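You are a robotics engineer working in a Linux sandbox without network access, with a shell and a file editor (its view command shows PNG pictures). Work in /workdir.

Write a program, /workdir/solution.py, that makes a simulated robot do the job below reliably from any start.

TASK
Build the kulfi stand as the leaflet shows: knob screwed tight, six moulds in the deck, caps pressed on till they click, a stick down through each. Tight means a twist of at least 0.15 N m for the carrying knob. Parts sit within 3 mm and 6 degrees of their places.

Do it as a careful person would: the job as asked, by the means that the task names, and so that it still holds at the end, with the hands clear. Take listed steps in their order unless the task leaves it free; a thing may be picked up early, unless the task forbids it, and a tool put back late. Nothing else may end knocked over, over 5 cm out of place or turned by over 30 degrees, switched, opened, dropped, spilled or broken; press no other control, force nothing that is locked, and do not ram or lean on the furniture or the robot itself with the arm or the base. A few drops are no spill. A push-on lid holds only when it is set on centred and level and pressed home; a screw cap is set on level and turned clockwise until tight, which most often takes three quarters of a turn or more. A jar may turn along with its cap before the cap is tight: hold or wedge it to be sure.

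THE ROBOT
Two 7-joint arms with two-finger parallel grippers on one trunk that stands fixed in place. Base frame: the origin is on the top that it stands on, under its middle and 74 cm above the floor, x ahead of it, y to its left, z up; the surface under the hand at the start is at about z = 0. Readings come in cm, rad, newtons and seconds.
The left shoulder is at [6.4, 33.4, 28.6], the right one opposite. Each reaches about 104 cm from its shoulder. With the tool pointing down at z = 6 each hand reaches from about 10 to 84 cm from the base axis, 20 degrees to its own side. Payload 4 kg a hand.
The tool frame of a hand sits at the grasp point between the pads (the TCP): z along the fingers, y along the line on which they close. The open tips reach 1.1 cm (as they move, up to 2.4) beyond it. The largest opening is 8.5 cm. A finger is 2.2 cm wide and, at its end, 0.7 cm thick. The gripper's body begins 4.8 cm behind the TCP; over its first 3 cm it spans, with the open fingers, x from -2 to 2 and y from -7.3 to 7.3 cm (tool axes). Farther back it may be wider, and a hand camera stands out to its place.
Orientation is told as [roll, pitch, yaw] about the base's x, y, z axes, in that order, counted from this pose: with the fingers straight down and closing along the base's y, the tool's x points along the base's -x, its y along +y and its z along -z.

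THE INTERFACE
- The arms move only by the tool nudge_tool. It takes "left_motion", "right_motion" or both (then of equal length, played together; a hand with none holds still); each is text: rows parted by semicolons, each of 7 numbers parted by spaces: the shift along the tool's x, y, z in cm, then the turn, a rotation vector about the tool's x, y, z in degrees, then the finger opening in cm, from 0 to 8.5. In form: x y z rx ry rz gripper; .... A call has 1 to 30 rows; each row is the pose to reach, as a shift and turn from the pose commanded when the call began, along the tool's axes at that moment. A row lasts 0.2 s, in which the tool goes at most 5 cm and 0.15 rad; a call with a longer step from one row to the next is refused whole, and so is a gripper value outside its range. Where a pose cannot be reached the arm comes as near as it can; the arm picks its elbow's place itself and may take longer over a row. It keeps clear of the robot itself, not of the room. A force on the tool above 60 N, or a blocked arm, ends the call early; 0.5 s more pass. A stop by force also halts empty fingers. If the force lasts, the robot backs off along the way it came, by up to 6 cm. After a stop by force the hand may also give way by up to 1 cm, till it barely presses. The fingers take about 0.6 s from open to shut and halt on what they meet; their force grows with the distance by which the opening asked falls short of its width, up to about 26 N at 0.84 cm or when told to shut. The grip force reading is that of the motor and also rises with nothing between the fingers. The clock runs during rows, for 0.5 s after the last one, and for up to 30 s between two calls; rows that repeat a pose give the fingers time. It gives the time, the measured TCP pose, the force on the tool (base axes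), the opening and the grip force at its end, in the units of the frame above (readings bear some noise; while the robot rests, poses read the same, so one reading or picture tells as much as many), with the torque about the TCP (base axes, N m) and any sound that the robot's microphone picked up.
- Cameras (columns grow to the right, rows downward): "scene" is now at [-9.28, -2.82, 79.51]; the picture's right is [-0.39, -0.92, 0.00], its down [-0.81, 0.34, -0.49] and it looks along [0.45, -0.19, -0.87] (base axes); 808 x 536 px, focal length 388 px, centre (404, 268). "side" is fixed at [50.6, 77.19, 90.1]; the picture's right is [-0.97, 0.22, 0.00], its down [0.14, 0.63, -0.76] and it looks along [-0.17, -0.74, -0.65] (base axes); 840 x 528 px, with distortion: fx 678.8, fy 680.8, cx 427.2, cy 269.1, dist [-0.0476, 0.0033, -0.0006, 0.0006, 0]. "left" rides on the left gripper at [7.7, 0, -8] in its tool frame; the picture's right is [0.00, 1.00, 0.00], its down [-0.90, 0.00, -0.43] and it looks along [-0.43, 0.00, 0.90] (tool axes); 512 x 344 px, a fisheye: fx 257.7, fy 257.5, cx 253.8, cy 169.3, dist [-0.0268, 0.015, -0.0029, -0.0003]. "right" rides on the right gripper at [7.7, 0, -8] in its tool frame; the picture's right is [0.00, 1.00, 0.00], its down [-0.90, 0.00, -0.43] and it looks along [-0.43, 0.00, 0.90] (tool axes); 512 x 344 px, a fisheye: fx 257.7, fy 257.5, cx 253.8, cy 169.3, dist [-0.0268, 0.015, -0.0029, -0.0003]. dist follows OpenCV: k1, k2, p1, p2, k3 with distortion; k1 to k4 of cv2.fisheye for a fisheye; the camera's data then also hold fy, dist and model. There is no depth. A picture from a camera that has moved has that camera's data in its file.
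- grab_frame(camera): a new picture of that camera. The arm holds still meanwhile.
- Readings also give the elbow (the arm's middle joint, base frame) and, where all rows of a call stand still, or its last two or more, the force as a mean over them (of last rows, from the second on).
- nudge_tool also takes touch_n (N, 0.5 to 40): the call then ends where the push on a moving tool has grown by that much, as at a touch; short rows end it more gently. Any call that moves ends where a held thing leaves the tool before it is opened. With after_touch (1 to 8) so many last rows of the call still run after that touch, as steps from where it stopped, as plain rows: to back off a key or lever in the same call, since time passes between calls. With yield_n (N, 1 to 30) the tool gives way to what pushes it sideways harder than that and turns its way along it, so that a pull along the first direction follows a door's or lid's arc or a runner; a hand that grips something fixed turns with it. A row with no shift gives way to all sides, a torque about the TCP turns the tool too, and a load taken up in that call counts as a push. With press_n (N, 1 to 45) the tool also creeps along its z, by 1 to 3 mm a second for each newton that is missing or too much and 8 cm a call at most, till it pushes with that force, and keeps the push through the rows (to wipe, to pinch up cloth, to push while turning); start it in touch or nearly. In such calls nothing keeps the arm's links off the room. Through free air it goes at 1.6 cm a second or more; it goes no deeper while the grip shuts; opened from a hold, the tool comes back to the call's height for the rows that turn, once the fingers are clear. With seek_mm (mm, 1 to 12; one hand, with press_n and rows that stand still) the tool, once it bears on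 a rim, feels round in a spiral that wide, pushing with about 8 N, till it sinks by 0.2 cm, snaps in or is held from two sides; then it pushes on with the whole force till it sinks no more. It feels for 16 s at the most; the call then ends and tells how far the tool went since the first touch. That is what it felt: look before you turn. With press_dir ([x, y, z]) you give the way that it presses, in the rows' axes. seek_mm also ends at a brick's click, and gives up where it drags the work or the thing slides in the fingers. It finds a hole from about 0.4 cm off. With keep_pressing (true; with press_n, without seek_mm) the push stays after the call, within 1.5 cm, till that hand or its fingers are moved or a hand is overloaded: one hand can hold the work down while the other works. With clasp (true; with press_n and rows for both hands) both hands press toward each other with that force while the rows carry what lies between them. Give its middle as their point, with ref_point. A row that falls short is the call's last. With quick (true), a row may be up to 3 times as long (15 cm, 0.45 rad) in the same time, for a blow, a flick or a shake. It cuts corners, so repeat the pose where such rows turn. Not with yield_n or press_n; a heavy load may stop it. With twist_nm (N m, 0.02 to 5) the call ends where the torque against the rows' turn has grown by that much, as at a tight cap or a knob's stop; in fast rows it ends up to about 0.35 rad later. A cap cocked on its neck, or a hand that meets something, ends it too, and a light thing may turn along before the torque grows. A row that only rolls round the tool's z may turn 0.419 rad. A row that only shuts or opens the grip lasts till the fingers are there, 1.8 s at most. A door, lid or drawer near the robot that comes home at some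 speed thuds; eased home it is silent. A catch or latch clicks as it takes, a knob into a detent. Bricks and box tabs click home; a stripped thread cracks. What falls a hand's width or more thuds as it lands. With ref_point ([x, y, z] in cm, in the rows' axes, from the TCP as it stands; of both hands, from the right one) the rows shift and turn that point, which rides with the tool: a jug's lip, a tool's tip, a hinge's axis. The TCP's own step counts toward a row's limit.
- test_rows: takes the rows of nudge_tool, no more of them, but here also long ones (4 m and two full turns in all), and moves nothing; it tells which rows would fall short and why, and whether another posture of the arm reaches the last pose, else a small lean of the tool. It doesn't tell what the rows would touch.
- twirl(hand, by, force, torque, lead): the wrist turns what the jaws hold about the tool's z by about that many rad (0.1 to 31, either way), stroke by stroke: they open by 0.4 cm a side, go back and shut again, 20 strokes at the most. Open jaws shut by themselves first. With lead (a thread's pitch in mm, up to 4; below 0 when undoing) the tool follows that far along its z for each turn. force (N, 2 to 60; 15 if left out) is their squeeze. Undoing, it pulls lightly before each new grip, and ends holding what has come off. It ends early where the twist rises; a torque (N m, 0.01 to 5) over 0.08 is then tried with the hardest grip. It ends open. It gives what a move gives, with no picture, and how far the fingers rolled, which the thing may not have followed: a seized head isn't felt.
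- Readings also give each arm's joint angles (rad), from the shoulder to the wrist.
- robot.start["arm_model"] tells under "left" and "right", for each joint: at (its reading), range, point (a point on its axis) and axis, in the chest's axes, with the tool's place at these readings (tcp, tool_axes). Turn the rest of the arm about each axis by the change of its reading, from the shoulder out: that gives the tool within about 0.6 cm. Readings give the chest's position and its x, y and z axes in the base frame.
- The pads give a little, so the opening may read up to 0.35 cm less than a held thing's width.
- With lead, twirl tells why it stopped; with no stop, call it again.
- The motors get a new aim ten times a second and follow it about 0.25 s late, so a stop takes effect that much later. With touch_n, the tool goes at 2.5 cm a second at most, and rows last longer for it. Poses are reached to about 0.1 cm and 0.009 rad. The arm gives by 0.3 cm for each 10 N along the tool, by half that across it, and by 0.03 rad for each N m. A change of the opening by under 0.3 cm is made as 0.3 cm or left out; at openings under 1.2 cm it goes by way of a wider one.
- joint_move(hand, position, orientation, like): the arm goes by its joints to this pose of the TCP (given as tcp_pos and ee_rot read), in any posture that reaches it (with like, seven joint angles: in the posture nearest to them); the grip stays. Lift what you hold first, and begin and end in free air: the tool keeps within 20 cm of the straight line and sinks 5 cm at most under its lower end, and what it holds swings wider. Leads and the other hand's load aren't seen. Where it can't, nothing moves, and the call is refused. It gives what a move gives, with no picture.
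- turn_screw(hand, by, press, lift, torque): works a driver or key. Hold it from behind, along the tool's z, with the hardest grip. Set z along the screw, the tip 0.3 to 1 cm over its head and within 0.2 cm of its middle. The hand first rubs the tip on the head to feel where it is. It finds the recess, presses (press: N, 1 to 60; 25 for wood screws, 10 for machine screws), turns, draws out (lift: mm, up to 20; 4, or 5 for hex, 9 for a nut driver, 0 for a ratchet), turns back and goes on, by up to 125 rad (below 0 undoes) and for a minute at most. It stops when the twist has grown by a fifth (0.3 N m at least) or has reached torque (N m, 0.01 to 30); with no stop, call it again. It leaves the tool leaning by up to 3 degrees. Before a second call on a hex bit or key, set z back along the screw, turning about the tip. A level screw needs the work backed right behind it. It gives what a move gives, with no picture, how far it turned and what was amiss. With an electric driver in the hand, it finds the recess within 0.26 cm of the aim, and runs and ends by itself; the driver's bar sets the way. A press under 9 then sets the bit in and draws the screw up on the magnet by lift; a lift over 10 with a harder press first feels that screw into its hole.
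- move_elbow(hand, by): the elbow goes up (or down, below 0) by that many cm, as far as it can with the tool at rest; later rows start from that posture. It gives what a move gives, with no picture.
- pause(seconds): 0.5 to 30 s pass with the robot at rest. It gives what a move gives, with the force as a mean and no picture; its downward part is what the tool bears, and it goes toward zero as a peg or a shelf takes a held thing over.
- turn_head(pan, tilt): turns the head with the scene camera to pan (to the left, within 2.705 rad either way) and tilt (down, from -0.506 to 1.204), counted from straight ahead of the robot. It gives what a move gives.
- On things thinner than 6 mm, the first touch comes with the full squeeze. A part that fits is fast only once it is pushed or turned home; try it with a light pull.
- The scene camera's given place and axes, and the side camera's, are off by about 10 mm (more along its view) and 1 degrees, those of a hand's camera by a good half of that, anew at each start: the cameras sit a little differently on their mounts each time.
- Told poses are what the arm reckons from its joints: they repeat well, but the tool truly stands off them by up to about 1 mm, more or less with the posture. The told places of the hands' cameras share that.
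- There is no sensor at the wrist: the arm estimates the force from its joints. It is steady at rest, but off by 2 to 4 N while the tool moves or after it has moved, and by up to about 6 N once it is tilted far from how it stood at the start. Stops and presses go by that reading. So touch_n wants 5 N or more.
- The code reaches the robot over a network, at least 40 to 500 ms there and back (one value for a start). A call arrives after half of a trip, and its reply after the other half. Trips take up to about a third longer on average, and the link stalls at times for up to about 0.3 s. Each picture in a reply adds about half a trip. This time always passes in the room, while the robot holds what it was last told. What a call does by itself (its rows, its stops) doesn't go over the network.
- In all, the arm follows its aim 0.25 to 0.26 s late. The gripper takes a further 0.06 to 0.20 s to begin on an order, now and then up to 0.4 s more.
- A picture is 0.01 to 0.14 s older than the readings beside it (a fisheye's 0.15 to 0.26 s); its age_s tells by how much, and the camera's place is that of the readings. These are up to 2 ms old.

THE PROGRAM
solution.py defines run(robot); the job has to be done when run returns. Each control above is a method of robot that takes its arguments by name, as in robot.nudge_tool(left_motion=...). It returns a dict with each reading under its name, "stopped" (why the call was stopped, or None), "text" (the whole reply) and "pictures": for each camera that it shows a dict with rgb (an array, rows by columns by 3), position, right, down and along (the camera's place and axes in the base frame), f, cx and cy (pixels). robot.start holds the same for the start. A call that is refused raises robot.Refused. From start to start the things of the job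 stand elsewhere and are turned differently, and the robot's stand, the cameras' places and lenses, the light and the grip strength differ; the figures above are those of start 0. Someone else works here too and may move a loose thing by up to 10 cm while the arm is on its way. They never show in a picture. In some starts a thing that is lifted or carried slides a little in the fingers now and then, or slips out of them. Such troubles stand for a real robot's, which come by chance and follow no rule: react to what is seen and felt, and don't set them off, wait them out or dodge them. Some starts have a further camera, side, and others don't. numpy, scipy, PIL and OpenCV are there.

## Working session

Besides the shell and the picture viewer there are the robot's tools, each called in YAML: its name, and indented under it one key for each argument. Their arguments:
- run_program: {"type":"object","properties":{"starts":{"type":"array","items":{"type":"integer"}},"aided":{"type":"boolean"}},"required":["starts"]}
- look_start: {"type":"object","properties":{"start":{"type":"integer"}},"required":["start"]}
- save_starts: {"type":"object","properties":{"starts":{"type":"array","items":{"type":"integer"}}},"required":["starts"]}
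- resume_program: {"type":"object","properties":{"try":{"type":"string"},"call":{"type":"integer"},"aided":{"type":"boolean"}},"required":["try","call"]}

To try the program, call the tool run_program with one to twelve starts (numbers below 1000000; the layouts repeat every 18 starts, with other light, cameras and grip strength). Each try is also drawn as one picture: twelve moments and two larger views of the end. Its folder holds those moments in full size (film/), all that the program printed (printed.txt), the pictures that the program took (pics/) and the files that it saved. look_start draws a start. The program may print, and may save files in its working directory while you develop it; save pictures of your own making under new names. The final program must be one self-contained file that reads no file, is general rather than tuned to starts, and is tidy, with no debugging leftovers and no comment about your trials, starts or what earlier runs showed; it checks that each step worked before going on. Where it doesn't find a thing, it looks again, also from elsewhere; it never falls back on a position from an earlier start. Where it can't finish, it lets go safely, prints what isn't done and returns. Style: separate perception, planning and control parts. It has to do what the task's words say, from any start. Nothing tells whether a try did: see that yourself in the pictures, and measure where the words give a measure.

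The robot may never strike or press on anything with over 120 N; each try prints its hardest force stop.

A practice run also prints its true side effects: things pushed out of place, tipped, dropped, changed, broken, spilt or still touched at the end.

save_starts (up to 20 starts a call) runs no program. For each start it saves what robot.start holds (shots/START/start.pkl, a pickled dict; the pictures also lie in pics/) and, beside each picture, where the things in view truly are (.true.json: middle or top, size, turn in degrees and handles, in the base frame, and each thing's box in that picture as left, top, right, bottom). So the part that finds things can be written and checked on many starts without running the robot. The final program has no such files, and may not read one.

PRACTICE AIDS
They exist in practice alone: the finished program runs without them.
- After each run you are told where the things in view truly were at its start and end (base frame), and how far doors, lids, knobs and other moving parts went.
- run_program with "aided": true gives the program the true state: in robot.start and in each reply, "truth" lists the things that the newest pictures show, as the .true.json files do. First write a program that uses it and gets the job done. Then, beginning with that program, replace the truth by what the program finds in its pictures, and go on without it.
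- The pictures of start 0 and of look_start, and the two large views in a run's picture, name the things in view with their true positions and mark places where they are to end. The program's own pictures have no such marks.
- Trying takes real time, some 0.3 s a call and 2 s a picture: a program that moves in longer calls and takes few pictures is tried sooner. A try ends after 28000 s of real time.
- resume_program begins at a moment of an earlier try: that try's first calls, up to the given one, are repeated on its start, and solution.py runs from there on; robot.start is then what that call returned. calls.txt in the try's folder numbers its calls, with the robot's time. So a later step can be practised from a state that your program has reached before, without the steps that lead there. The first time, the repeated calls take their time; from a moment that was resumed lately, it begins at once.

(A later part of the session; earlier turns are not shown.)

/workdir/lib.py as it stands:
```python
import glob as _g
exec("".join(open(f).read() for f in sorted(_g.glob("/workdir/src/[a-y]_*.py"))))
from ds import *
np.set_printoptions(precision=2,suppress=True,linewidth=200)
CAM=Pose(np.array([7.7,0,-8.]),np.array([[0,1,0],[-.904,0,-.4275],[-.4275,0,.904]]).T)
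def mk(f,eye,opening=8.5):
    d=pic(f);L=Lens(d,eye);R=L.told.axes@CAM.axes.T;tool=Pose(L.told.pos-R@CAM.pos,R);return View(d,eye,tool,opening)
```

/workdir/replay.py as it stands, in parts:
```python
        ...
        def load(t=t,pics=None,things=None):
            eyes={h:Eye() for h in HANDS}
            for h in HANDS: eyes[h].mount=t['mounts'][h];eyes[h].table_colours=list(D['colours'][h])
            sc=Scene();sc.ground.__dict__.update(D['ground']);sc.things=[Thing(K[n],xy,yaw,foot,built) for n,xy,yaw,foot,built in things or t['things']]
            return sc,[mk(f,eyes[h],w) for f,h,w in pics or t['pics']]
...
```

run_program:
  starts: [66,67,68,69,70,71,72,73,74,75,76,77]

```text
start 66: the program ran to its end; ended at 927 s after 515 calls; force stops 0; side effects: none; picture: runs/026_start66/film.png
truly, at the start (base frame, cm): kulfi stand base middle [37.8, -38.0, 4.4], turned -90.0 degrees; six-hole deck middle [52.5, -7.4, 1.1], turned -88.0 degrees; kulfi mould middle [20.0, -31.7, 4.3], turned -57.0 degrees; bamboo stick middle [45.1, -56.9, 7.4], turned 81.0 degrees; kulfi mould middle [24.5, -19.6, 4.3], turned -152.0 degrees; bamboo stick middle [44.4, -61.3, 7.4], turned 81.0 degrees; kulfi mould middle [31.1, -9.9, 4.3], turned -130.0 degrees; bamboo stick middle [43.7, -65.7, 7.4], turned 81.0 degrees; kulfi mould middle [11.4, -21.5, 4.3], turned 156.0 degrees; bamboo stick middle [49.1, -57.5, 7.4], turned 81.0 degrees; kulfi mould middle [37.7, -24.6, 4.3], turned -176.0 degrees; bamboo stick middle [48.3, -61.9, 7.4], turned 81.0 degrees; kulfi mould middle [22.8, -9.2, 4.3], turned 92.0 degrees; bamboo stick middle [47.6, -66.4, 7.4], turned 81.0 degrees; carrying knob middle [36.3, -63.1, 1.4], turned -103.0 degrees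; mould cap middle [18.8, -75.0, 1.0], turned -50.0 degrees
truly, at the end (base frame, cm): kulfi stand base middle [37.8, -38.0, 4.4], turned -91.0 degrees; six-hole deck middle [37.8, -37.9, 6.5], turned -126.0 degrees; kulfi mould middle [31.6, -40.6, 4.9], turned -10.0 degrees; bamboo stick middle [43.2, -41.7, 7.8], turned 112.0 degrees; kulfi mould middle [43.1, -41.7, 4.9], turned 160.0 degrees; bamboo stick middle [38.5, -31.3, 7.8], turned 99.0 degrees; kulfi mould middle [38.4, -31.3, 4.9], turned 120.0 degrees; bamboo stick middle [37.1, -44.4, 7.8], turned 100.0 degrees; kulfi mould middle [37.1, -44.4, 4.9], turned 21.0 degrees; bamboo stick middle [43.8, -35.1, 7.8], turned 107.0 degrees; kulfi mould middle [43.8, -35.1, 4.9], turned 166.0 degrees; bamboo stick middle [32.4, -34.0, 7.8], turned 136.0 degrees; kulfi mould middle [32.4, -34.0, 4.9], turned 33.0 degrees; bamboo stick middle [31.7, -40.6, 7.8], turned 106.0 degrees; carrying knob middle [37.8, -38.0, 9.0], turned 151.0 degrees; mould cap middle [37.1, -44.4, 9.4], turned -25.0 degrees
The kulfi stand is built.

start 67: the program ran to its end; ended at 893 s after 514 calls; force stops 0; side effects: none; picture: runs/026_start67/film.png
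truly, at the start (base frame, cm): kulfi stand base middle [37.8, -38.0, 4.4], turned -90.0 degrees; six-hole deck middle [47.8, -8.3, 1.1], turned -93.0 degrees; kulfi mould middle [19.4, -29.4, 4.3], turned -176.0 degrees; bamboo stick middle [46.8, -58.9, 7.4], turned 94.0 degrees; kulfi mould middle [29.7, -14.7, 4.3], turned -24.0 degrees; bamboo stick middle [47.2, -63.4, 7.4], turned 94.0 degrees; kulfi mould middle [12.4, -8.8, 4.3], turned -84.0 degrees; bamboo stick middle [47.5, -67.9, 7.4], turned 94.0 degrees; kulfi mould middle [22.6, -35.9, 4.3], turned 166.0 degrees; bamboo stick middle [50.8, -58.7, 7.4], turned 94.0 degrees; kulfi mould middle [43.5, -22.6, 4.3], turned 102.0 degrees; bamboo stick middle [51.1, -63.1, 7.4], turned 94.0 degrees; kulfi mould middle [30.7, -24.0, 4.3], turned -11.0 degrees; bamboo stick middle [51.5, -67.6, 7.4], turned 94.0 degrees; carrying knob middle [12.0, -42.4, 1.4], turned -128.0 degrees; mould cap middle [39.9, -62.1, 1.0], turned 71.0 degrees
truly, at the end (base frame, cm): kulfi stand base middle [37.8, -38.0, 4.4], turned -90.0 degrees; six-hole deck middle [37.9, -37.9, 6.5], turned -132.0 degrees; kulfi mould middle [42.7, -42.3, 4.9], turned 153.0 degrees; bamboo stick middle [44.1, -35.8, 7.8], turned 122.0 degrees; kulfi mould middle [32.9, -33.7, 4.9], turned -74.0 degrees; bamboo stick middle [39.2, -31.4, 7.8], turned 100.0 degrees; kulfi mould middle [31.5, -39.9, 4.9], turned -103.0 degrees; bamboo stick middle [32.9, -33.6, 7.8], turned 131.0 degrees; kulfi mould middle [36.5, -44.3, 4.9], turned 100.0 degrees; bamboo stick middle [42.8, -42.3, 7.8], turned 122.0 degrees; kulfi mould middle [44.1, -35.9, 4.9], turned 83.0 degrees; bamboo stick middle [36.5, -44.3, 7.8], turned 118.0 degrees; kulfi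 mould middle [39.2, -31.5, 4.9], turned -84.0 degrees; bamboo stick middle [31.5, -39.9, 7.8], turned 123.0 degrees; carrying knob middle [37.8, -38.0, 9.0], turned 57.0 degrees; mould cap middle [36.5, -44.3, 9.4], turned -127.0 degrees
The kulfi stand is built.

start 68: the program ran to its end; ended at 1102 s after 633 calls; force stops 0; side effects: none; picture: runs/026_start68/film.png
truly, at the start (base frame, cm): kulfi stand base middle [41.0, -25.1, 4.4], turned -82.0 degrees; six-hole deck middle [43.0, 0.1, 1.1], turned -62.0 degrees; kulfi mould middle [17.5, -13.6, 4.3], turned -32.0 degrees; bamboo stick middle [38.3, -40.5, 7.4], turned 76.0 degrees; kulfi mould middle [13.5, -24.4, 4.3], turned 48.0 degrees; bamboo stick middle [37.2, -44.9, 7.4], turned 76.0 degrees; kulfi mould middle [26.2, -34.1, 4.3], turned -71.0 degrees; bamboo stick middle [36.1, -49.2, 7.4], turned 76.0 degrees; kulfi mould middle [24.0, 0.9, 4.3], turned -113.0 degrees; bamboo stick middle [42.2, -41.4, 7.4], turned 76.0 degrees; kulfi mould middle [21.3, -26.0, 4.3], turned -175.0 degrees; bamboo stick middle [41.1, -45.8, 7.4], turned 76.0 degrees; kulfi mould middle [15.4, 7.6, 4.3], turned 135.0 degrees; bamboo stick middle [40.0, -50.2, 7.4], turned 76.0 degrees; carrying knob middle [49.4, -47.6, 1.4], turned -13.0 degrees; mould cap middle [16.1, -38.1, 1.0], turned -115.0 degrees
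truly, at the end (base frame, cm): kulfi stand base middle [40.9, -25.1, 4.4], turned -83.0 degrees; six-hole deck middle [41.0, -25.1, 6.5], turned -95.0 degrees; kulfi mould middle [38.1, -19.2, 4.9], turned -126.0 degrees; bamboo stick middle [44.6, -19.7, 7.8], turned 131.0 degrees; kulfi mould middle [43.7, -31.2, 4.9], turned 25.0 degrees; bamboo stick middle [43.8, -31.2, 7.8], turned 113.0 degrees; kulfi mould middle [34.4, -24.6, 4.9], turned -40.0 degrees; bamboo stick middle [38.1, -19.1, 7.8], turned 110.0 degrees; kulfi mould middle [47.5, -25.7, 4.9], turned -163.0 degrees; bamboo stick middle [47.5, -25.6, 7.8], turned 100.0 degrees; kulfi mould middle [37.2, -30.5, 4.9], turned 100.0 degrees; bamboo stick middle [37.3, -30.5, 7.8], turned 122.0 degrees; kulfi mould middle [44.7, -19.7, 4.9], turned 146.0 degrees; bamboo stick middle [34.4, -24.6, 7.8], turned 132.0 degrees; carrying knob middle [40.9, -25.1, 9.0], turned 122.0 degrees; mould cap middle [34.4, -24.6, 9.4], turned -3.0 degrees
Setback: the mould isn't where it was.
The kulfi stand is built.

start 69: the program ran to its end; ended at 1249 s after 677 calls; force stops 0; side effects: none; picture: runs/026_start69/film.png
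truly, at the start (base frame, cm): kulfi stand base middle [37.8, -18.0, 4.4], turned -90.0 degrees; six-hole deck middle [46.8, 11.5, 1.1], turned -90.0 degrees; kulfi mould middle [21.3, -14.2, 4.3], turned -147.0 degrees; bamboo stick middle [40.9, -40.5, 7.4], turned 80.0 degrees; kulfi mould middle [20.0, -3.5, 4.3], turned -162.0 degrees; bamboo stick middle [40.1, -44.9, 7.4], turned 80.0 degrees; kulfi mould middle [9.6, 7.1, 4.3], turned -125.0 degrees; bamboo stick middle [39.3, -49.4, 7.4], turned 80.0 degrees; kulfi mould middle [30.6, 5.3, 4.3], turned -152.0 degrees; bamboo stick middle [44.8, -41.2, 7.4], turned 80.0 degrees; kulfi mould middle [32.7, 18.0, 4.3], turned -54.0 degrees; bamboo stick middle [44.0, -45.6, 7.4], turned 80.0 degrees; kulfi mould middle [11.6, 16.5, 4.3], turned -19.0 degrees; bamboo stick middle [43.2, -50.0, 7.4], turned 80.0 degrees; carrying knob middle [55.2, -46.3, 1.4], turned 162.0 degrees; mould cap middle [16.5, -34.8, 1.0], turned -80.0 degrees
truly, at the end (base frame, cm): kulfi stand base middle [37.7, -17.8, 4.4], turned -89.0 degrees; six-hole deck middle [37.6, -17.7, 6.5], turned -112.0 degrees; kulfi mould middle [43.7, -20.1, 4.9], turned 161.0 degrees; bamboo stick middle [43.6, -20.1, 7.8], turned 111.0 degrees; kulfi mould middle [36.6, -11.2, 4.9], turned -98.0 degrees; bamboo stick middle [38.6, -24.2, 7.8], turned 117.0 degrees; kulfi mould middle [32.5, -21.8, 4.9], turned 139.0 degrees; bamboo stick middle [36.7, -11.2, 7.8], turned 107.0 degrees; kulfi mould middle [42.8, -13.6, 4.9], turned -132.0 degrees; bamboo stick middle [42.8, -13.6, 7.8], turned -5.0 degrees; kulfi mould middle [31.4, -15.3, 4.9], turned -142.0 degrees; bamboo stick middle [32.5, -21.8, 7.8], turned 160.0 degrees; kulfi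 mould middle [38.6, -24.3, 4.9], turned -3.0 degrees; bamboo stick middle [31.4, -15.3, 7.8], turned 162.0 degrees; carrying knob middle [37.7, -17.8, 9.0], turned -60.0 degrees; mould cap middle [32.5, -21.8, 9.4], turned -114.0 degrees
Setback: the mould has slid in the fingers.
Setback: the mould has slipped out of the fingers.
Setback: the mould has slipped out of the fingers.
Setback: the stick has slipped out of the fingers.
The kulfi stand is built.

start 70: the program ran to its end; ended at 933 s after 566 calls; force stops 0; side effects: none; picture: runs/026_start70/film.png
truly, at the start (base frame, cm): kulfi stand base middle [41.2, -14.3, 4.4], turned 95.0 degrees; six-hole deck middle [48.5, 12.2, 1.1], turned -92.0 degrees; kulfi mould middle [31.5, 4.5, 4.3], turned -117.0 degrees; bamboo stick middle [42.6, -35.9, 7.4], turned 100.0 degrees; kulfi mould middle [19.2, -10.8, 4.3], turned -15.0 degrees; bamboo stick middle [43.4, -40.3, 7.4], turned 100.0 degrees; kulfi mould middle [13.7, 3.1, 4.3], turned -69.0 degrees; bamboo stick middle [44.1, -44.8, 7.4], turned 100.0 degrees; kulfi mould middle [13.5, -20.8, 4.3], turned -144.0 degrees; bamboo stick middle [46.6, -35.2, 7.4], turned 100.0 degrees; kulfi mould middle [23.9, 0.7, 4.3], turned -93.0 degrees; bamboo stick middle [47.3, -39.6, 7.4], turned 100.0 degrees; kulfi mould middle [27.6, 18.6, 4.3], turned 167.0 degrees; bamboo stick middle [48.1, -44.1, 7.4], turned 100.0 degrees; carrying knob middle [21.2, -27.1, 1.4], turned 75.0 degrees; mould cap middle [31.7, -30.3, 1.0], turned 144.0 degrees
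truly, at the end (base frame, cm): kulfi stand base middle [41.0, -14.2, 4.4], turned 93.0 degrees; six-hole deck middle [41.0, -14.1, 6.5], turned -118.0 degrees; kulfi mould middle [46.4, -10.6, 4.9], turned -145.0 degrees; bamboo stick middle [46.9, -17.1, 7.8], turned 125.0 degrees; kulfi mould middle [35.1, -11.1, 4.9], turned -71.0 degrees; bamboo stick middle [41.2, -20.6, 7.8], turned 162.0 degrees; kulfi mould middle [35.3, -17.7, 4.9], turned -85.0 degrees; bamboo stick middle [35.4, -17.7, 7.8], turned 120.0 degrees; kulfi mould middle [46.8, -17.2, 4.9], turned -135.0 degrees; bamboo stick middle [46.5, -10.6, 7.8], turned 143.0 degrees; kulfi mould middle [40.7, -7.4, 4.9], turned 152.0 degrees; bamboo stick middle [40.8, -7.4, 7.8], turned 114.0 degrees; kulfi mould middle [41.3, -20.6, 4.9], turned 39.0 degrees; bamboo stick middle [35.2, -11.0, 7.8], turned -180.0 degrees; carrying knob middle [41.0, -14.2, 9.0], turned -169.0 degrees; mould cap middle [46.8, -17.2, 9.4], turned -166.0 degrees
Setback: the cap has slipped out of the fingers.
The kulfi stand is built.

start 71: the program ran to its end; ended at 907 s after 554 calls; force stops 0; side effects: none; picture: runs/026_start71/film.png
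truly, at the start (base frame, cm): kulfi stand base middle [41.5, 0.1, 4.4], turned 12.0 degrees; six-hole deck middle [50.3, 32.6, 1.1], turned -95.0 degrees; kulfi mould middle [28.9, 16.9, 4.3], turned -150.0 degrees; bamboo stick middle [42.5, -16.2, 7.4], turned 87.0 degrees; kulfi mould middle [29.3, 24.9, 4.3], turned 100.0 degrees; bamboo stick middle [42.3, -20.7, 7.4], turned 87.0 degrees; kulfi mould middle [16.9, 39.2, 4.3], turned -12.0 degrees; bamboo stick middle [42.1, -25.2, 7.4], turned 87.0 degrees; kulfi mould middle [8.9, 12.6, 4.3], turned -128.0 degrees; bamboo stick middle [46.5, -16.4, 7.4], turned 87.0 degrees; kulfi mould middle [8.6, 23.4, 4.3], turned 49.0 degrees; bamboo stick middle [46.3, -20.8, 7.4], turned 87.0 degrees; kulfi mould middle [22.9, 0.4, 4.3], turned 44.0 degrees; bamboo stick middle [46.1, -25.3, 7.4], turned 87.0 degrees; carrying knob middle [28.3, -23.4, 1.4], turned -95.0 degrees; mould cap middle [11.2, -4.7, 1.0], turned 163.0 degrees
truly, at the end (base frame, cm): kulfi stand base middle [41.6, 0.1, 4.4], turned 11.0 degrees; six-hole deck middle [41.6, 0.1, 6.5], turned -138.0 degrees; kulfi mould middle [43.7, 6.3, 4.9], turned 178.0 degrees; bamboo stick middle [46.0, -4.7, 7.8], turned 77.0 degrees; kulfi mould middle [37.1, 5.0, 4.9], turned 101.0 degrees; bamboo stick middle [39.5, -6.2, 7.8], turned 50.0 degrees; kulfi mould middle [46.0, -4.8, 4.9], turned -50.0 degrees; bamboo stick middle [35.1, -1.2, 7.8], turned 122.0 degrees; kulfi mould middle [35.1, -1.3, 4.9], turned -5.0 degrees; bamboo stick middle [48.1, 1.5, 7.8], turned 104.0 degrees; kulfi mould middle [39.5, -6.2, 4.9], turned 28.0 degrees; bamboo stick middle [43.7, 6.3, 7.8], turned 117.0 degrees; kulfi mould middle [48.0, 1.5, 4.9],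 turned 92.0 degrees; bamboo stick middle [37.1, 5.1, 7.8], turned 127.0 degrees; carrying knob middle [41.6, 0.1, 9.0], turned 24.0 degrees; mould cap middle [43.7, 6.3, 9.4], turned -147.0 degrees
The kulfi stand is built.

start 72: the program ran to its end; ended at 957 s after 548 calls; force stops 0; side effects: none; picture: runs/026_start72/film.png
truly, at the start (base frame, cm): kulfi stand base middle [37.8, -23.0, 4.4], turned -90.0 degrees; six-hole deck middle [48.6, 7.3, 1.1], turned -91.0 degrees; kulfi mould middle [7.6, -13.6, 4.3], turned -82.0 degrees; bamboo stick middle [47.2, -48.8, 7.4], turned 85.0 degrees; kulfi mould middle [47.4, -6.7, 4.3], turned -73.0 degrees; bamboo stick middle [46.8, -53.3, 7.4], turned 85.0 degrees; kulfi mould middle [9.5, 3.3, 4.3], turned 13.0 degrees; bamboo stick middle [46.4, -57.7, 7.4], turned 85.0 degrees; kulfi mould middle [32.0, 1.2, 4.3], turned -90.0 degrees; bamboo stick middle [51.2, -49.1, 7.4], turned 85.0 degrees; kulfi mould middle [39.9, -9.3, 4.3], turned 159.0 degrees; bamboo stick middle [50.8, -53.6, 7.4], turned 85.0 degrees; kulfi mould middle [25.9, -3.0, 4.3], turned -86.0 degrees; bamboo stick middle [50.4, -58.1, 7.4], turned 85.0 degrees; carrying knob middle [42.8, -39.4, 1.4], turned -77.0 degrees; mould cap middle [15.2, -24.1, 1.0], turned 163.0 degrees
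truly, at the end (base frame, cm): kulfi stand base middle [37.8, -22.9, 4.4], turned -90.0 degrees; six-hole deck middle [37.9, -22.9, 6.5], turned -118.0 degrees; kulfi mould middle [38.2, -29.4, 4.9], turned 129.0 degrees; bamboo stick middle [43.7, -26.0, 7.8], turned 116.0 degrees; kulfi mould middle [43.3, -19.4, 4.9], turned -86.0 degrees; bamboo stick middle [38.2, -29.5, 7.8], turned 121.0 degrees; kulfi mould middle [43.6, -26.0, 4.9], turned -72.0 degrees; bamboo stick middle [32.0, -19.9, 7.8], turned 144.0 degrees; kulfi mould middle [32.2, -26.4, 4.9], turned -85.0 degrees; bamboo stick middle [43.3, -19.4, 7.8], turned 147.0 degrees; kulfi mould middle [37.5, -16.3, 4.9], turned -140.0 degrees; bamboo stick middle [37.5, -16.3, 7.8], turned 160.0 degrees; kulfi mould middle [32.0, -19.9, 4.9], turned -139.0 degrees; bamboo stick middle [32.2, -26.4, 7.8], turned 114.0 degrees; carrying knob middle [37.8, -22.9, 9.0], turned 52.0 degrees; mould cap middle [32.2, -26.4, 9.4], turned 58.0 degrees
The kulfi stand is built.

start 73: the program ran to its end; ended at 889 s after 535 calls; force stops 0; side effects: none; picture: runs/026_start73/film.png
truly, at the start (base frame, cm): kulfi stand base middle [35.0, -19.8, 4.4], turned -89.0 degrees; six-hole deck middle [45.3, 6.9, 1.1], turned -91.0 degrees; kulfi mould middle [9.7, -12.1, 4.3], turned 161.0 degrees; bamboo stick middle [39.4, -38.7, 7.4], turned 96.0 degrees; kulfi mould middle [48.5, -12.6, 4.3], turned 166.0 degrees; bamboo stick middle [39.8, -43.2, 7.4], turned 96.0 degrees; kulfi mould middle [29.6, 5.4, 4.3], turned -44.0 degrees; bamboo stick middle [40.3, -47.7, 7.4], turned 96.0 degrees; kulfi mould middle [27.8, -4.0, 4.3], turned 117.0 degrees; bamboo stick middle [43.4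, -38.3, 7.4], turned 96.0 degrees; kulfi mould middle [28.5, -36.4, 4.3], turned -134.0 degrees; bamboo stick middle [43.8, -42.8, 7.4], turned 96.0 degrees; kulfi mould middle [10.9, -1.8, 4.3], turned -61.0 degrees; bamboo stick middle [44.2, -47.3, 7.4], turned 96.0 degrees; carrying knob middle [12.4, -42.6, 1.4], turned 106.0 degrees; mould cap middle [50.9, -31.3, 1.0], turned 93.0 degrees
truly, at the end (base frame, cm): kulfi stand base middle [35.0, -19.8, 4.4], turned -89.0 degrees; six-hole deck middle [35.0, -19.8, 6.5], turned -108.0 degrees; kulfi mould middle [36.3, -26.2, 4.9], turned 95.0 degrees; bamboo stick middle [41.3, -21.7, 7.8], turned 124.0 degrees; kulfi mould middle [41.2, -21.8, 4.9], turned 146.0 degrees; bamboo stick middle [33.6, -13.3, 7.8], turned 161.0 degrees; kulfi mould middle [33.6, -13.3, 4.9], turned -148.0 degrees; bamboo stick middle [28.7, -17.8, 7.8], turned 169.0 degrees; kulfi mould middle [39.7, -15.3, 4.9], turned 135.0 degrees; bamboo stick middle [39.8, -15.3, 7.8], turned 154.0 degrees; kulfi mould middle [28.6, -17.8, 4.9], turned -115.0 degrees; bamboo stick middle [36.4, -26.1, 7.8], turned 122.0 degrees; kulfi mould middle [30.0, -24.3, 4.9], turned -31.0 degrees; bamboo stick middle [30.1, -24.2, 7.8], turned 125.0 degrees; carrying knob middle [35.0, -19.8, 9.0], turned -105.0 degrees; mould cap middle [33.6, -13.3, 9.4], turned -48.0 degrees
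The kulfi stand is built.

start 74: the program ran to its end; ended at 1156 s after 566 calls; force stops 0; side effects: none; picture: runs/026_start74/film.png
truly, at the start (base frame, cm): kulfi stand base middle [42.0, 0.9, 4.4], turned -1.0 degrees; six-hole deck middle [41.6, 33.4, 1.1], turned 94.0 degrees; kulfi mould middle [13.8, 8.1, 4.3], turned 149.0 degrees; bamboo stick middle [42.4, -17.7, 7.4], turned 92.0 degrees; kulfi mould middle [10.1, 22.1, 4.3], turned 158.0 degrees; bamboo stick middle [42.6, -22.2, 7.4], turned 92.0 degrees; kulfi mould middle [24.0, 38.3, 4.3], turned -9.0 degrees; bamboo stick middle [42.8, -26.7, 7.4], turned 92.0 degrees; kulfi mould middle [36.3, 18.6, 4.3], turned 132.0 degrees; bamboo stick middle [46.4, -17.5, 7.4], turned 92.0 degrees; kulfi mould middle [27.1, 7.6, 4.3], turned -106.0 degrees; bamboo stick middle [46.6, -22.0, 7.4], turned 92.0 degrees; kulfi mould middle [25.5, 14.7, 4.3], turned 85.0 degrees; bamboo stick middle [46.8, -26.5, 7.4], turned 92.0 degrees; carrying knob middle [31.1, -12.4, 1.4], turned 66.0 degrees; mould cap middle [25.7, -29.0, 1.0], turned 113.0 degrees
truly, at the end (base frame, cm): kulfi stand base middle [42.0, 0.9, 4.4], turned -1.0 degrees; six-hole deck middle [42.0, 0.8, 6.5], turned 52.0 degrees; kulfi mould middle [36.8, 4.9, 4.9], turned -146.0 degrees; bamboo stick middle [47.2, -3.1, 7.8], turned 83.0 degrees; kulfi mould middle [41.1, -5.7, 4.9], turned 144.0 degrees; bamboo stick middle [41.1, -5.7, 7.8], turned 120.0 degrees; kulfi mould middle [35.8, -1.6, 4.9], turned -156.0 degrees; bamboo stick middle [42.9, 7.3, 7.8], turned 128.0 degrees; kulfi mould middle [48.1, 3.3, 4.9], turned 35.0 degrees; bamboo stick middle [48.1, 3.3, 7.8], turned 111.0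 degrees; kulfi mould middle [47.2, -3.2, 4.9], turned -99.0 degrees; bamboo stick middle [36.7, 4.9, 7.8], turned 102.0 degrees; kulfi mould middle [42.9, 7.3, 4.9], turned 61.0 degrees; bamboo stick middle [35.9, -1.6, 7.8], turned 128.0 degrees; carrying knob middle [42.0, 0.9, 9.0], turned -164.0 degrees; mould cap middle [35.8, -1.6, 9.4], turned -143.0 degrees
Setback: the cap couldn't be gripped.
The kulfi stand is built.

start 75: the program ran to its end; ended at 832 s after 517 calls; force stops 0; side effects: none; picture: runs/026_start75/film.png
truly, at the start (base frame, cm): kulfi stand base middle [37.4, -17.7, 4.4], turned -88.0 degrees; six-hole deck middle [45.3, 12.2, 1.1], turned -91.0 degrees; kulfi mould middle [24.6, 21.0, 4.3], turned -4.0 degrees; bamboo stick middle [44.8, -32.9, 7.4], turned 82.0 degrees; kulfi mould middle [11.5, -4.5, 4.3], turned 37.0 degrees; bamboo stick middle [44.2, -37.4, 7.4], turned 82.0 degrees; kulfi mould middle [3.5, 8.1, 4.3], turned 88.0 degrees; bamboo stick middle [43.5, -41.8, 7.4], turned 82.0 degrees; kulfi mould middle [21.5, 0.6, 4.3], turned -179.0 degrees; bamboo stick middle [48.7, -33.4, 7.4], turned 82.0 degrees; kulfi mould middle [23.0, 7.5, 4.3], turned 133.0 degrees; bamboo stick middle [48.1, -37.9, 7.4], turned 82.0 degrees; kulfi mould middle [42.6, -1.9, 4.3], turned 132.0 degrees; bamboo stick middle [47.5, -42.4, 7.4], turned 82.0 degrees; carrying knob middle [49.6, -2.6, 1.4], turned -16.0 degrees; mould cap middle [18.4, -34.3, 1.0], turned -34.0 degrees
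truly, at the end (base frame, cm): kulfi stand base middle [37.1, -17.5, 4.4], turned -91.0 degrees; six-hole deck middle [37.2, -17.5, 6.5], turned -122.0 degrees; kulfi mould middle [31.3, -20.5, 4.9], turned -13.0 degrees; bamboo stick middle [43.0, -14.3, 7.8], turned 74.0 degrees; kulfi mould middle [31.5, -13.9, 4.9], turned 20.0 degrees; bamboo stick middle [36.9, -24.1, 7.8], turned 109.0 degrees; kulfi mould middle [36.8, -24.1, 4.9], turned 68.0 degrees; bamboo stick middle [37.4, -11.0, 7.8], turned 119.0 degrees; kulfi mould middle [43.0, -14.3, 4.9], turned 176.0 degrees; bamboo stick middle [42.6, -21.0, 7.8], turned 100.0 degrees; kulfi mould middle [37.4, -11.0, 4.9], turned 178.0 degrees; bamboo stick middle [31.6, -13.9, 7.8], turned 88.0 degrees; kulfi mould middle [42.7, -21.0, 4.9], turned 87.0 degrees; bamboo stick middle [31.2, -20.5, 7.8], turned 97.0 degrees; carrying knob middle [37.1, -17.5, 9.0], turned 77.0 degrees; mould cap middle [31.3, -20.5, 9.4], turned -89.0 degrees
The kulfi stand is built.

start 76: the program ran to its end; ended at 995 s after 598 calls; force stops 0; side effects: none; picture: runs/026_start76/film.png
truly, at the start (base frame, cm): kulfi stand base middle [41.7, -30.2, 4.4], turned 166.0 degrees; six-hole deck middle [47.7, 1.3, 1.1], turned -92.0 degrees; kulfi mould middle [26.1, -17.3, 4.3], turned -158.0 degrees; bamboo stick middle [43.4, -45.6, 7.4], turned 92.0 degrees; kulfi mould middle [26.4, -26.3, 4.3], turned -97.0 degrees; bamboo stick middle [43.5, -50.1, 7.4], turned 92.0 degrees; kulfi mould middle [16.5, -13.7, 4.3], turned 152.0 degrees; bamboo stick middle [43.6, -54.6, 7.4], turned 92.0 degrees; kulfi mould middle [26.4, 8.0, 4.3], turned 44.0 degrees; bamboo stick middle [47.4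, -45.5, 7.4], turned 92.0 degrees; kulfi mould middle [26.1, -5.1, 4.3], turned -60.0 degrees; bamboo stick middle [47.5, -50.0, 7.4], turned 92.0 degrees; kulfi mould middle [10.9, 0.0, 4.3], turned -112.0 degrees; bamboo stick middle [47.6, -54.5, 7.4], turned 92.0 degrees; carrying knob middle [25.9, -32.6, 1.4], turned 5.0 degrees; mould cap middle [27.0, -50.9, 1.0], turned -116.0 degrees
truly, at the end (base frame, cm): kulfi stand base middle [41.6, -30.0, 4.4], turned 165.0 degrees; six-hole deck middle [41.7, -29.9, 6.5], turned -127.0 degrees; kulfi mould middle [47.6, -27.2, 4.9], turned 174.0 degrees; bamboo stick middle [46.9, -33.8, 7.8], turned 122.0 degrees; kulfi mould middle [46.9, -33.8, 4.9], turned 158.0 degrees; bamboo stick middle [42.4, -23.4, 7.8], turned 100.0 degrees; kulfi mould middle [40.9, -36.5, 4.9], turned 27.0 degrees; bamboo stick middle [35.7, -32.5, 7.8], turned 120.0 degrees; kulfi mould middle [36.3, -26.1, 4.9], turned -31.0 degrees; bamboo stick middle [47.6, -27.2, 7.8], turned 116.0 degrees; kulfi mould middle [42.4, -23.4, 4.9], turned -177.0 degrees; bamboo stick middle [41.0, -36.5, 7.8], turned 164.0 degrees; kulfi mould middle [35.6, -32.6, 4.9], turned -97.0 degrees; bamboo stick middle [36.4, -26.0, 7.8], turned 132.0 degrees; carrying knob middle [41.6, -30.0, 9.0], turned 164.0 degrees; mould cap middle [47.6, -27.2, 9.4], turned -76.0 degrees
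Setback: the mould isn't where it was.
The kulfi stand is built.

start 77: the program ran to its end; ended at 918 s after 533 calls; force stops 0; side effects: none; picture: runs/026_start77/film.png
truly, at the start (base frame, cm): kulfi stand base middle [39.5, -41.4, 4.4], turned 173.0 degrees; six-hole deck middle [45.5, -7.4, 1.1], turned -93.0 degrees; kulfi mould middle [34.9, -23.0, 4.3], turned -85.0 degrees; bamboo stick middle [42.9, -57.5, 7.4], turned 84.0 degrees; kulfi mould middle [15.2, -6.4, 4.3], turned 51.0 degrees; bamboo stick middle [42.4, -62.0, 7.4], turned 84.0 degrees; kulfi mould middle [24.8, -24.8, 4.3], turned -130.0 degrees; bamboo stick middle [42.0, -66.4, 7.4], turned 84.0 degrees; kulfi mould middle [29.2, -9.0, 4.3], turned 89.0 degrees; bamboo stick middle [46.9, -57.9, 7.4], turned 84.0 degrees; kulfi mould middle [21.5, -34.4, 4.3], turned -21.0 degrees; bamboo stick middle [46.4, -62.4, 7.4], turned 84.0 degrees; kulfi mould middle [12.6, -20.7, 4.3], turned -29.0 degrees; bamboo stick middle [45.9, -66.8, 7.4], turned 84.0 degrees; carrying knob middle [51.5, -75.8, 1.4], turned -154.0 degrees; mould cap middle [24.6, -75.2, 1.0], turned 0.0 degrees
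truly, at the end (base frame, cm): kulfi stand base middle [39.5, -41.2, 4.4], turned 171.0 degrees; six-hole deck middle [39.5, -41.2, 6.5], turned -142.0 degrees; kulfi mould middle [46.0, -40.2, 4.9], turned -113.0 degrees; bamboo stick middle [46.1, -40.2, 7.8], turned 109.0 degrees; kulfi mould middle [35.4, -35.9, 4.9], turned -37.0 degrees; bamboo stick middle [37.1, -47.2, 7.8], turned 133.0 degrees; kulfi mould middle [32.9, -42.1, 4.9], turned -117.0 degrees; bamboo stick middle [32.9, -42.1, 7.8], turned 110.0 degrees; kulfi mould middle [41.9, -35.1, 4.9], turned -38.0 degrees; bamboo stick middle [43.5, -46.4, 7.8], turned 118.0 degrees; kulfi mould middle [37.0, -47.2, 4.9], turned -98.0 degrees; bamboo stick middle [42.0, -35.0, 7.8], turned 82.0 degrees; kulfi mould middle [43.5, -46.3, 4.9], turned -110.0 degrees; bamboo stick middle [35.5, -35.9, 7.8], turned 119.0 degrees; carrying knob middle [39.5, -41.2, 9.0], turned -145.0 degrees; mould cap middle [37.0, -47.2, 9.4], turned -62.0 degrees
The kulfi stand is built.
```

```bash
cd /workdir; cp solution.py solution_final_026.py.bak; ls runs/026_start66 runs/026_start66/film | head -40; python -c "
from PIL import Image
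print(Image.open('runs/026_start66/film.png').size)"; cat t_crop.py
```

```text
runs/026_start66:
calls.txt
film
film.png
pics
printed.txt
solution.py

runs/026_start66/film:
00_0s.png
01_48s.png
02_86s.png
03_123s.png
04_177s.png
05_230s.png
06_322s.png
07_397s.png
08_547s.png
09_748s.png
10_832s.png
11_927s.png
(1280, 1000)
import sys
from lib import *
from picof import picof,views
def crops(run,lo,hi,p,half=28,n=5):
    out=[]
    for q,v in views(run,lambda q:lo<=q['call']<=hi):
        c=v.lens.project(np.array(p)).round().astype(int);im=cv2.imread(q['f'])
        im=cv2.copyMakeBorder(im,200,200,200,200,cv2.BORDER_CONSTANT);c=(c+200).clip(half,[900-half,740-half])
        cr=im[c[1]-half:c[1]+half,c[0]-half:c[0]+half].astype(float)
        cr=(255*(cr/255)**.6).astype(np.uint8)
        out.append(cv2.resize(cr,(224,224),interpolation=cv2.INTER_CUBIC))
    out=out[-n:]
    return np.hstack(out+[out[0]*0]*(n-len(out)))
if __name__=='__main__':
    rows=[crops(a.split(':')[0],*map(int,a.split(':')[1:3]),eval(a.split(':')[3])) for a in sys.argv[1:]]
    cv2.imwrite('v/a.png',np.vstack(rows))
```

View /workdir/runs/026_start69/film.png

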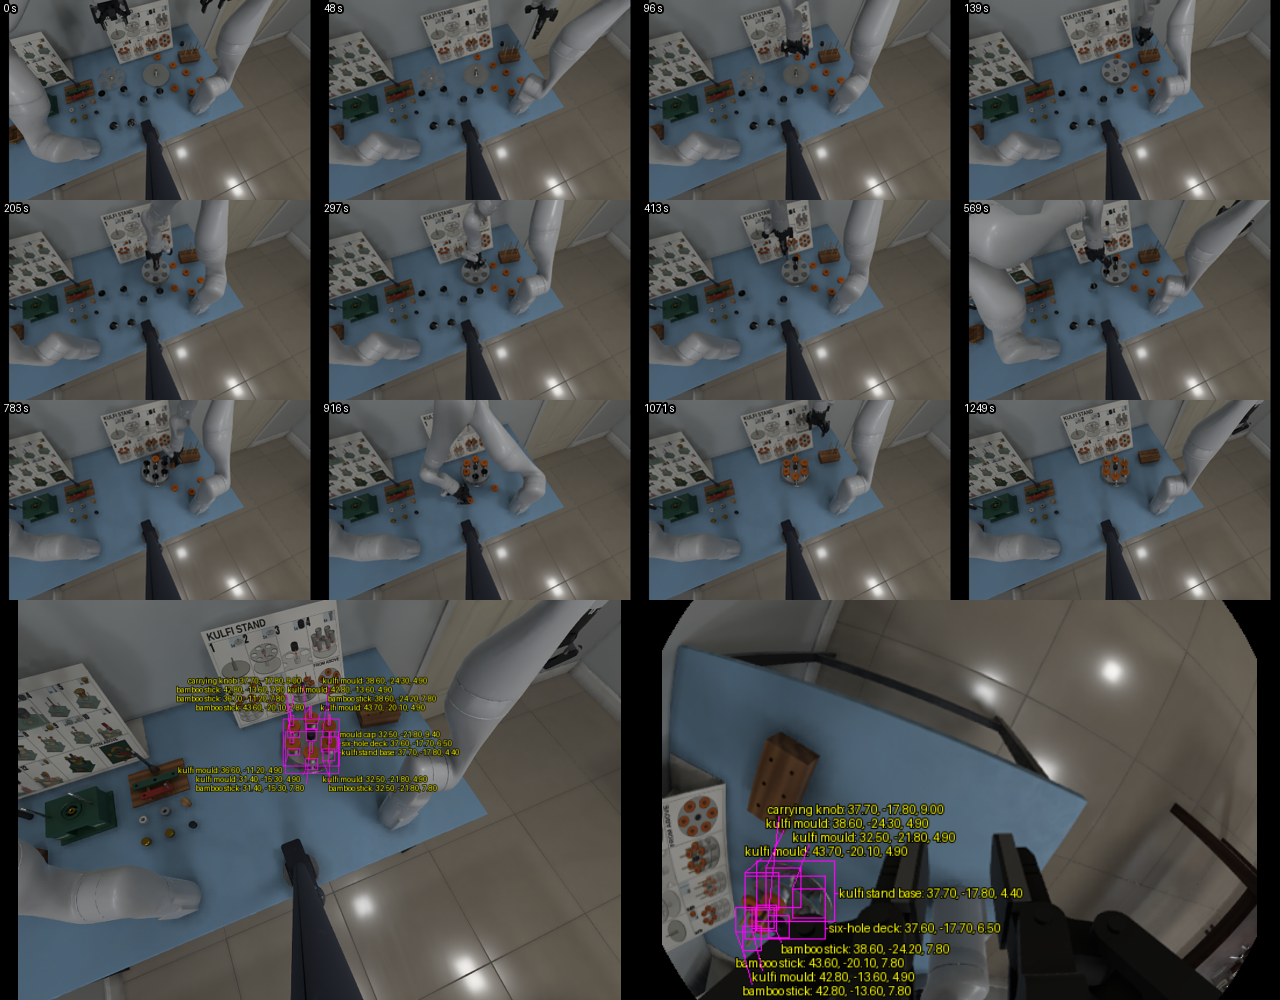

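```bash
cd /workdir; python - <<'E'
import glob,numpy as np,cv2
ims=[]
for s in range(66,78):
    fs=sorted(glob.glob(f'runs/026_start{s}/pics/*t.png'),key=lambda f:int(f.split('/')[-1].split('_')[0]))
    im=cv2.imread(fs[-1]);im=(255*(im/255)**.7).astype(np.uint8)
    cv2.putText(im,str(s),(200,24),0,.8,(0,255,255),2);ims.append(im)
cv2.imwrite('v/x.png',np.vstack([np.hstack(ims[i:i+3]) for i in range(0,12,3)]))
E
```

```text
(no output)
```

View /workdir/v/x.png

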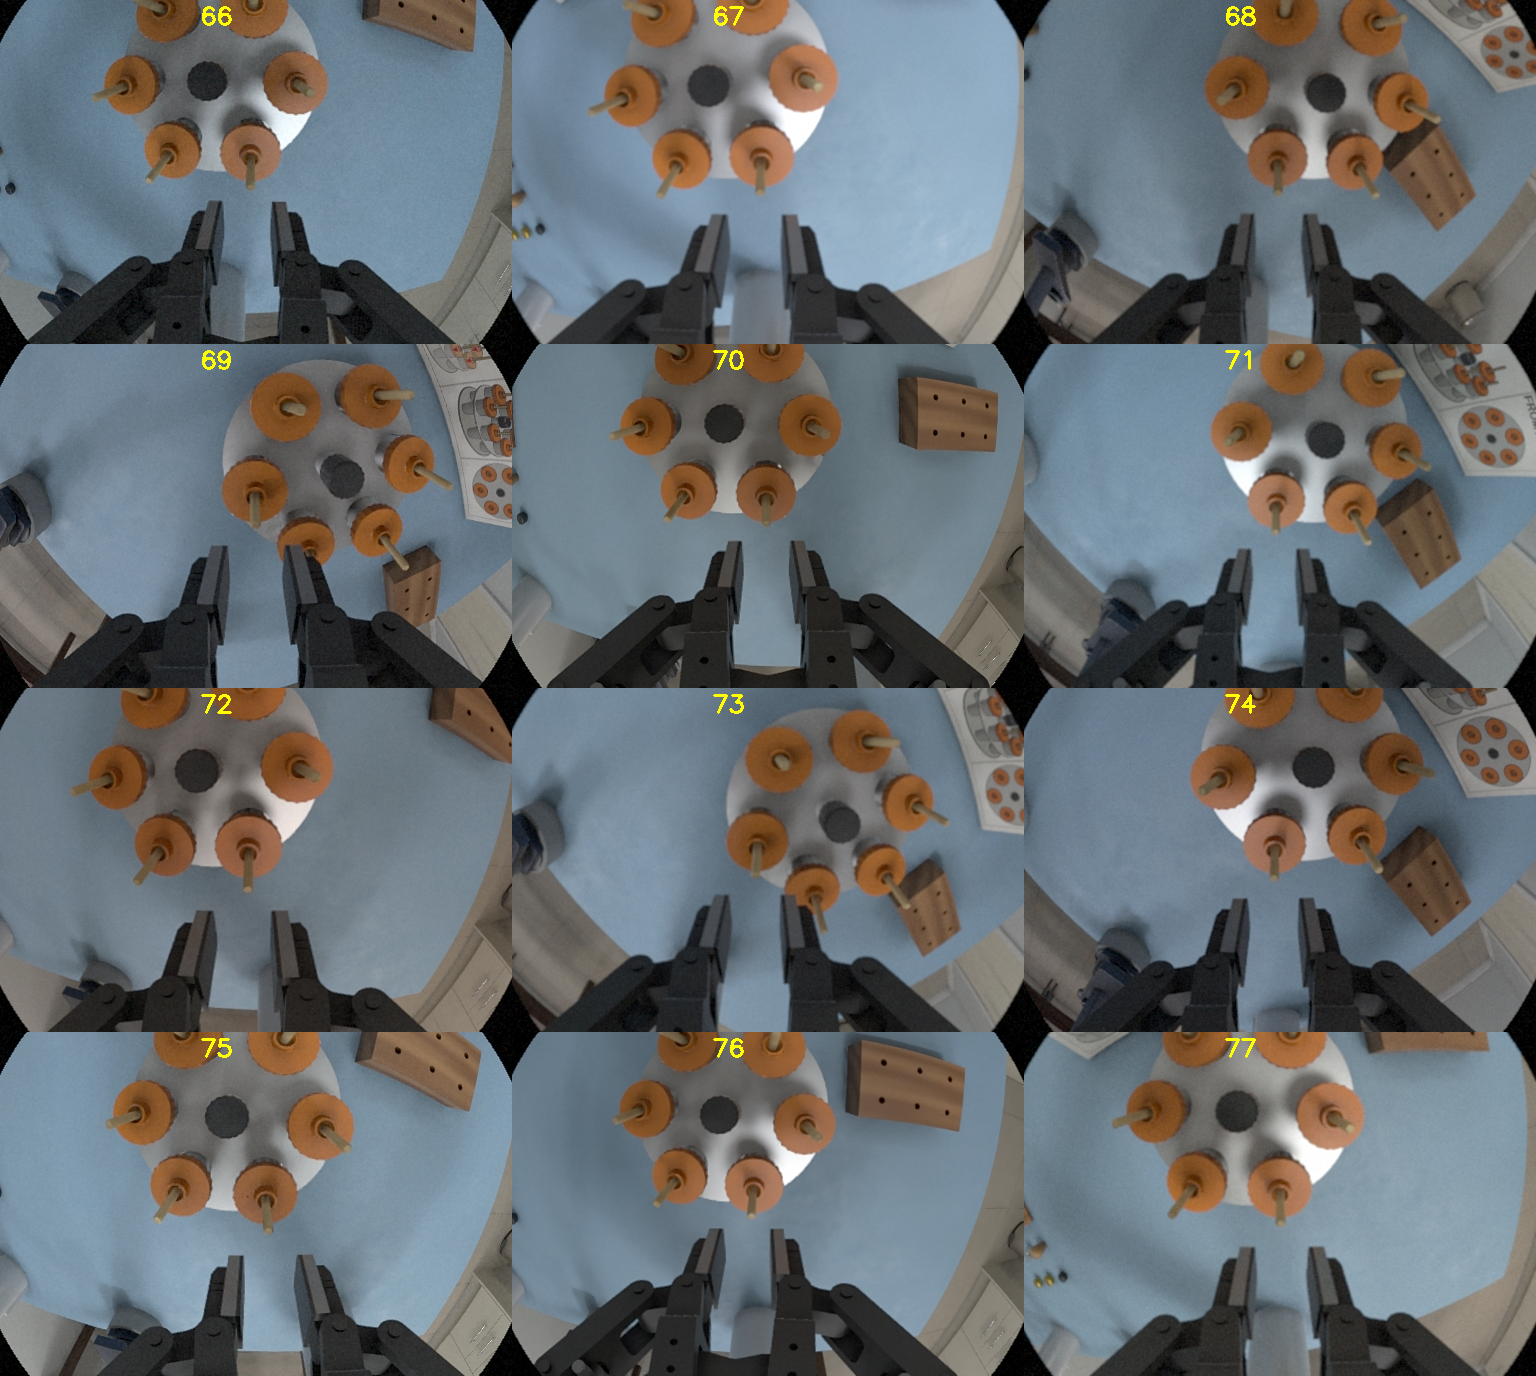

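```bash
cd /workdir; cat > t_sheet.py <<'E'
import glob,sys,numpy as np,cv2,json
def pics(run): return [f for f in sorted(glob.glob(f'runs/{run}/pics/*t.png'),key=lambda f:int(f.split('/')[-1].split('_')[0])) if not f.split('/')[-1].startswith('000')]
if __name__=='__main__':
    ims=[]
    for a in sys.argv[1:]:
        run,lo,hi=a.split(':');fs=pics(run)
        for i in range(int(lo),int(hi)):
            im=cv2.imread(fs[i]);im=(255*(im/255)**.7).astype(np.uint8);im=cv2.resize(im,(384,258),interpolation=cv2.INTER_AREA)
            cv2.putText(im,f'{run[-2:]}:{i}',(150,20),0,.6,(0,255,255),2);ims.append(im)
    ims+=[ims[0]*0]*(-len(ims)%4)
    cv2.imwrite('v/x.png',np.vstack([np.hstack(ims[i:i+4]) for i in range(0,len(ims),4)]))
E
python - <<'E'
from t_sheet import *
for s in (68,74,76):
    fs=pics(f'026_start{s}');out=[]
    for i,f in enumerate(fs):
        j=json.load(open(f[:-4]+'.json'));p=np.array(j['position']);al=np.array(j['along']);dn=np.array(j['down'])
        z=.9*al-.43*dn;x=-.43*al-.9*dn;t=p-7.7*x+8*z
        out.append(f"{i}{f.split('_')[-1][0]}{t[0]:.0f},{t[1]:.0f},{t[2]:.0f}")
    print(s,' '.join(out[20:100] if s!=74 else out[50:115]))
E
```

```text
68 20r43,0,7 21r37,-6,19 22r41,-25,19 23r49,-48,15 24r49,-48,7 25r45,-28,15 26r41,-25,19 27r24,1,21 28r24,1,13 29r43,-27,22 30r48,-26,15 31r15,8,21 32r15,8,13 33r45,-25,22 34r45,-20,15 35r17,-14,21 36r17,-14,13 37r24,-10,21 38r24,-10,13 39r34,-16,22 40r38,-19,15 41r26,-34,21 42r26,-34,13 43r30,-10,21 44r30,-10,13 45r30,-27,22 46r34,-25,15 47r21,-26,21 48r21,-26,13 49r27,-10,21 50r27,-10,13 51r27,-10,19 52r27,-10,27 53r27,-10,29 54r27,-10,29 55r28,-19,20 56r36,-13,20 57r33,-3,20 58r23,-2,20 59r18,-10,20 60r29,-12,20 61r36,-4,20 62r32,5,20 63r23,5,20 64r18,-4,20 65r36,-13,20 66r44,-7,20 67r42,2,20 68r33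,5,20 69r27,-3,20 70r36,-4,21 71r36,-4,13 72r37,-35,22 73r37,-31,15 74r14,-24,21 75r14,-24,13 76r27,-10,21 77r27,-10,13 78r39,-33,22 79r44,-31,15 80r41,-62,15 81r41,-62,7 82r43,-27,17 83r50,-64,16 84r50,-64,7 85r41,-17,16 86r18,-62,15 87r18,-62,7 88r39,-33,17 89r29,-52,16 90r29,-52,8 91r34,-21,17 92r28,-42,16 93r28,-42,8 94r27,-58,15 95r27,-58,8 96r33,-28,16 97r17,-38,16 98r17,-38,8 99r27,-10,15
74 50l10,22,13 51l24,8,21 52l24,8,13 53l39,-1,22 54l41,-6,15 55l21,-4,16 56l21,-4,8 57l46,8,17 58r47,-3,27 59r47,-3,19 60r47,-3,19 61r47,-3,19 62r47,-3,27 63r56,-24,16 64r55,-25,8 65r45,-7,17 66r42,-35,16 67r42,-35,7 68r38,8,17 69r34,-20,16 70r34,-20,7 71r38,-9,17 72r11,-12,16 73r11,-12,8 74r24,-4,15 75r24,-4,8 76r34,1,17 77r25,-29,16 78r25,-29,8 79r21,-37,20 80r31,-36,20 81r34,-27,20 82r28,-20,20 83r18,-24,20 84r27,-40,20 85r36,-41,20 86r42,-33,20 87r36,-25,20 88r27,-26,20 89r33,-33,16 90r33,-33,8 91r37,-6,17 92r46,-18,26 93r46,-18,18 94r44,1,26 95r48,3,20 96r42,-18,26 97r42,-18,18 98r46,-8,30 99r47,-3,20 100r43,-27,26 101r43,-27,18 102r39,4,30 103r43,8,20 104r42,-22,26 105r42,-22,18 106r36,-7,30 107r41,-6,20 108r46,-22,26 109r46,-22,18 110r35,1,30 111r37,5,20 112r46,-27,26 113r47,-26,18 114r32,-5,30
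76 20r48,2,7 21r40,-11,19 22r42,-30,19 23r26,-33,15 24r26,-33,7 25r36,-13,15 26r36,-13,7 27r45,-34,15 28r42,-30,19 29r26,-17,21 30r26,-17,13 31r43,-28,22 32r48,-27,15 33r26,-5,21 34r26,-5,13 35r40,-19,22 36r42,-23,15 37r27,8,21 38r26,8,13 39r31,-25,22 40r36,-26,15 41r11,0,21 42r11,0,13 43r33,-37,22 44r36,-32,15 45r16,-14,21 46r16,-14,13 47r30,-13,21 48r30,-13,13 49r39,-32,22 50r41,-36,15 51r26,-26,21 52r26,-26,13 53r26,-26,19 54r27,-26,27 55r26,-26,29 56r26,-26,29 57r23,-34,20 58r32,-33,20 59r35,-23,20 60r27,-17,20 61r19,-22,20 62r29,-28,20 63r39,-25,20 64r39,-15,20 65r31,-10,20 66r23,-16,20 67r35,-22,20 68r44,-18,20 69r43,-8,20 70r34,-4,20 71r27,-11,20 72r36,-13,21 73r36,-13,13 74r44,-38,22 75r47,-34,15 76r27,-51,15 77r27,-51,7 78r43,-27,16 79r30,-60,15 80r30,-60,7 81r44,-38,17 82r16,-56,15 83r17,-56,7 84r38,-21,16 85r37,-50,15 86r37,-50,7 87r36,-36,16 88r18,-47,16 89r18,-47,8 90r30,-52,15 91r30,-52,7 92r33,-30,17 93r16,-24,16 94r16,-24,8 95r30,-16,15 96r30,-16,7 97r34,-28,17 98r47,-45,26 99r47,-45,18
```

```bash
cd /workdir; python t_sheet.py 026_start68:49:53 026_start76:51:55 026_start74:77:81
```

```text
(no output)
```

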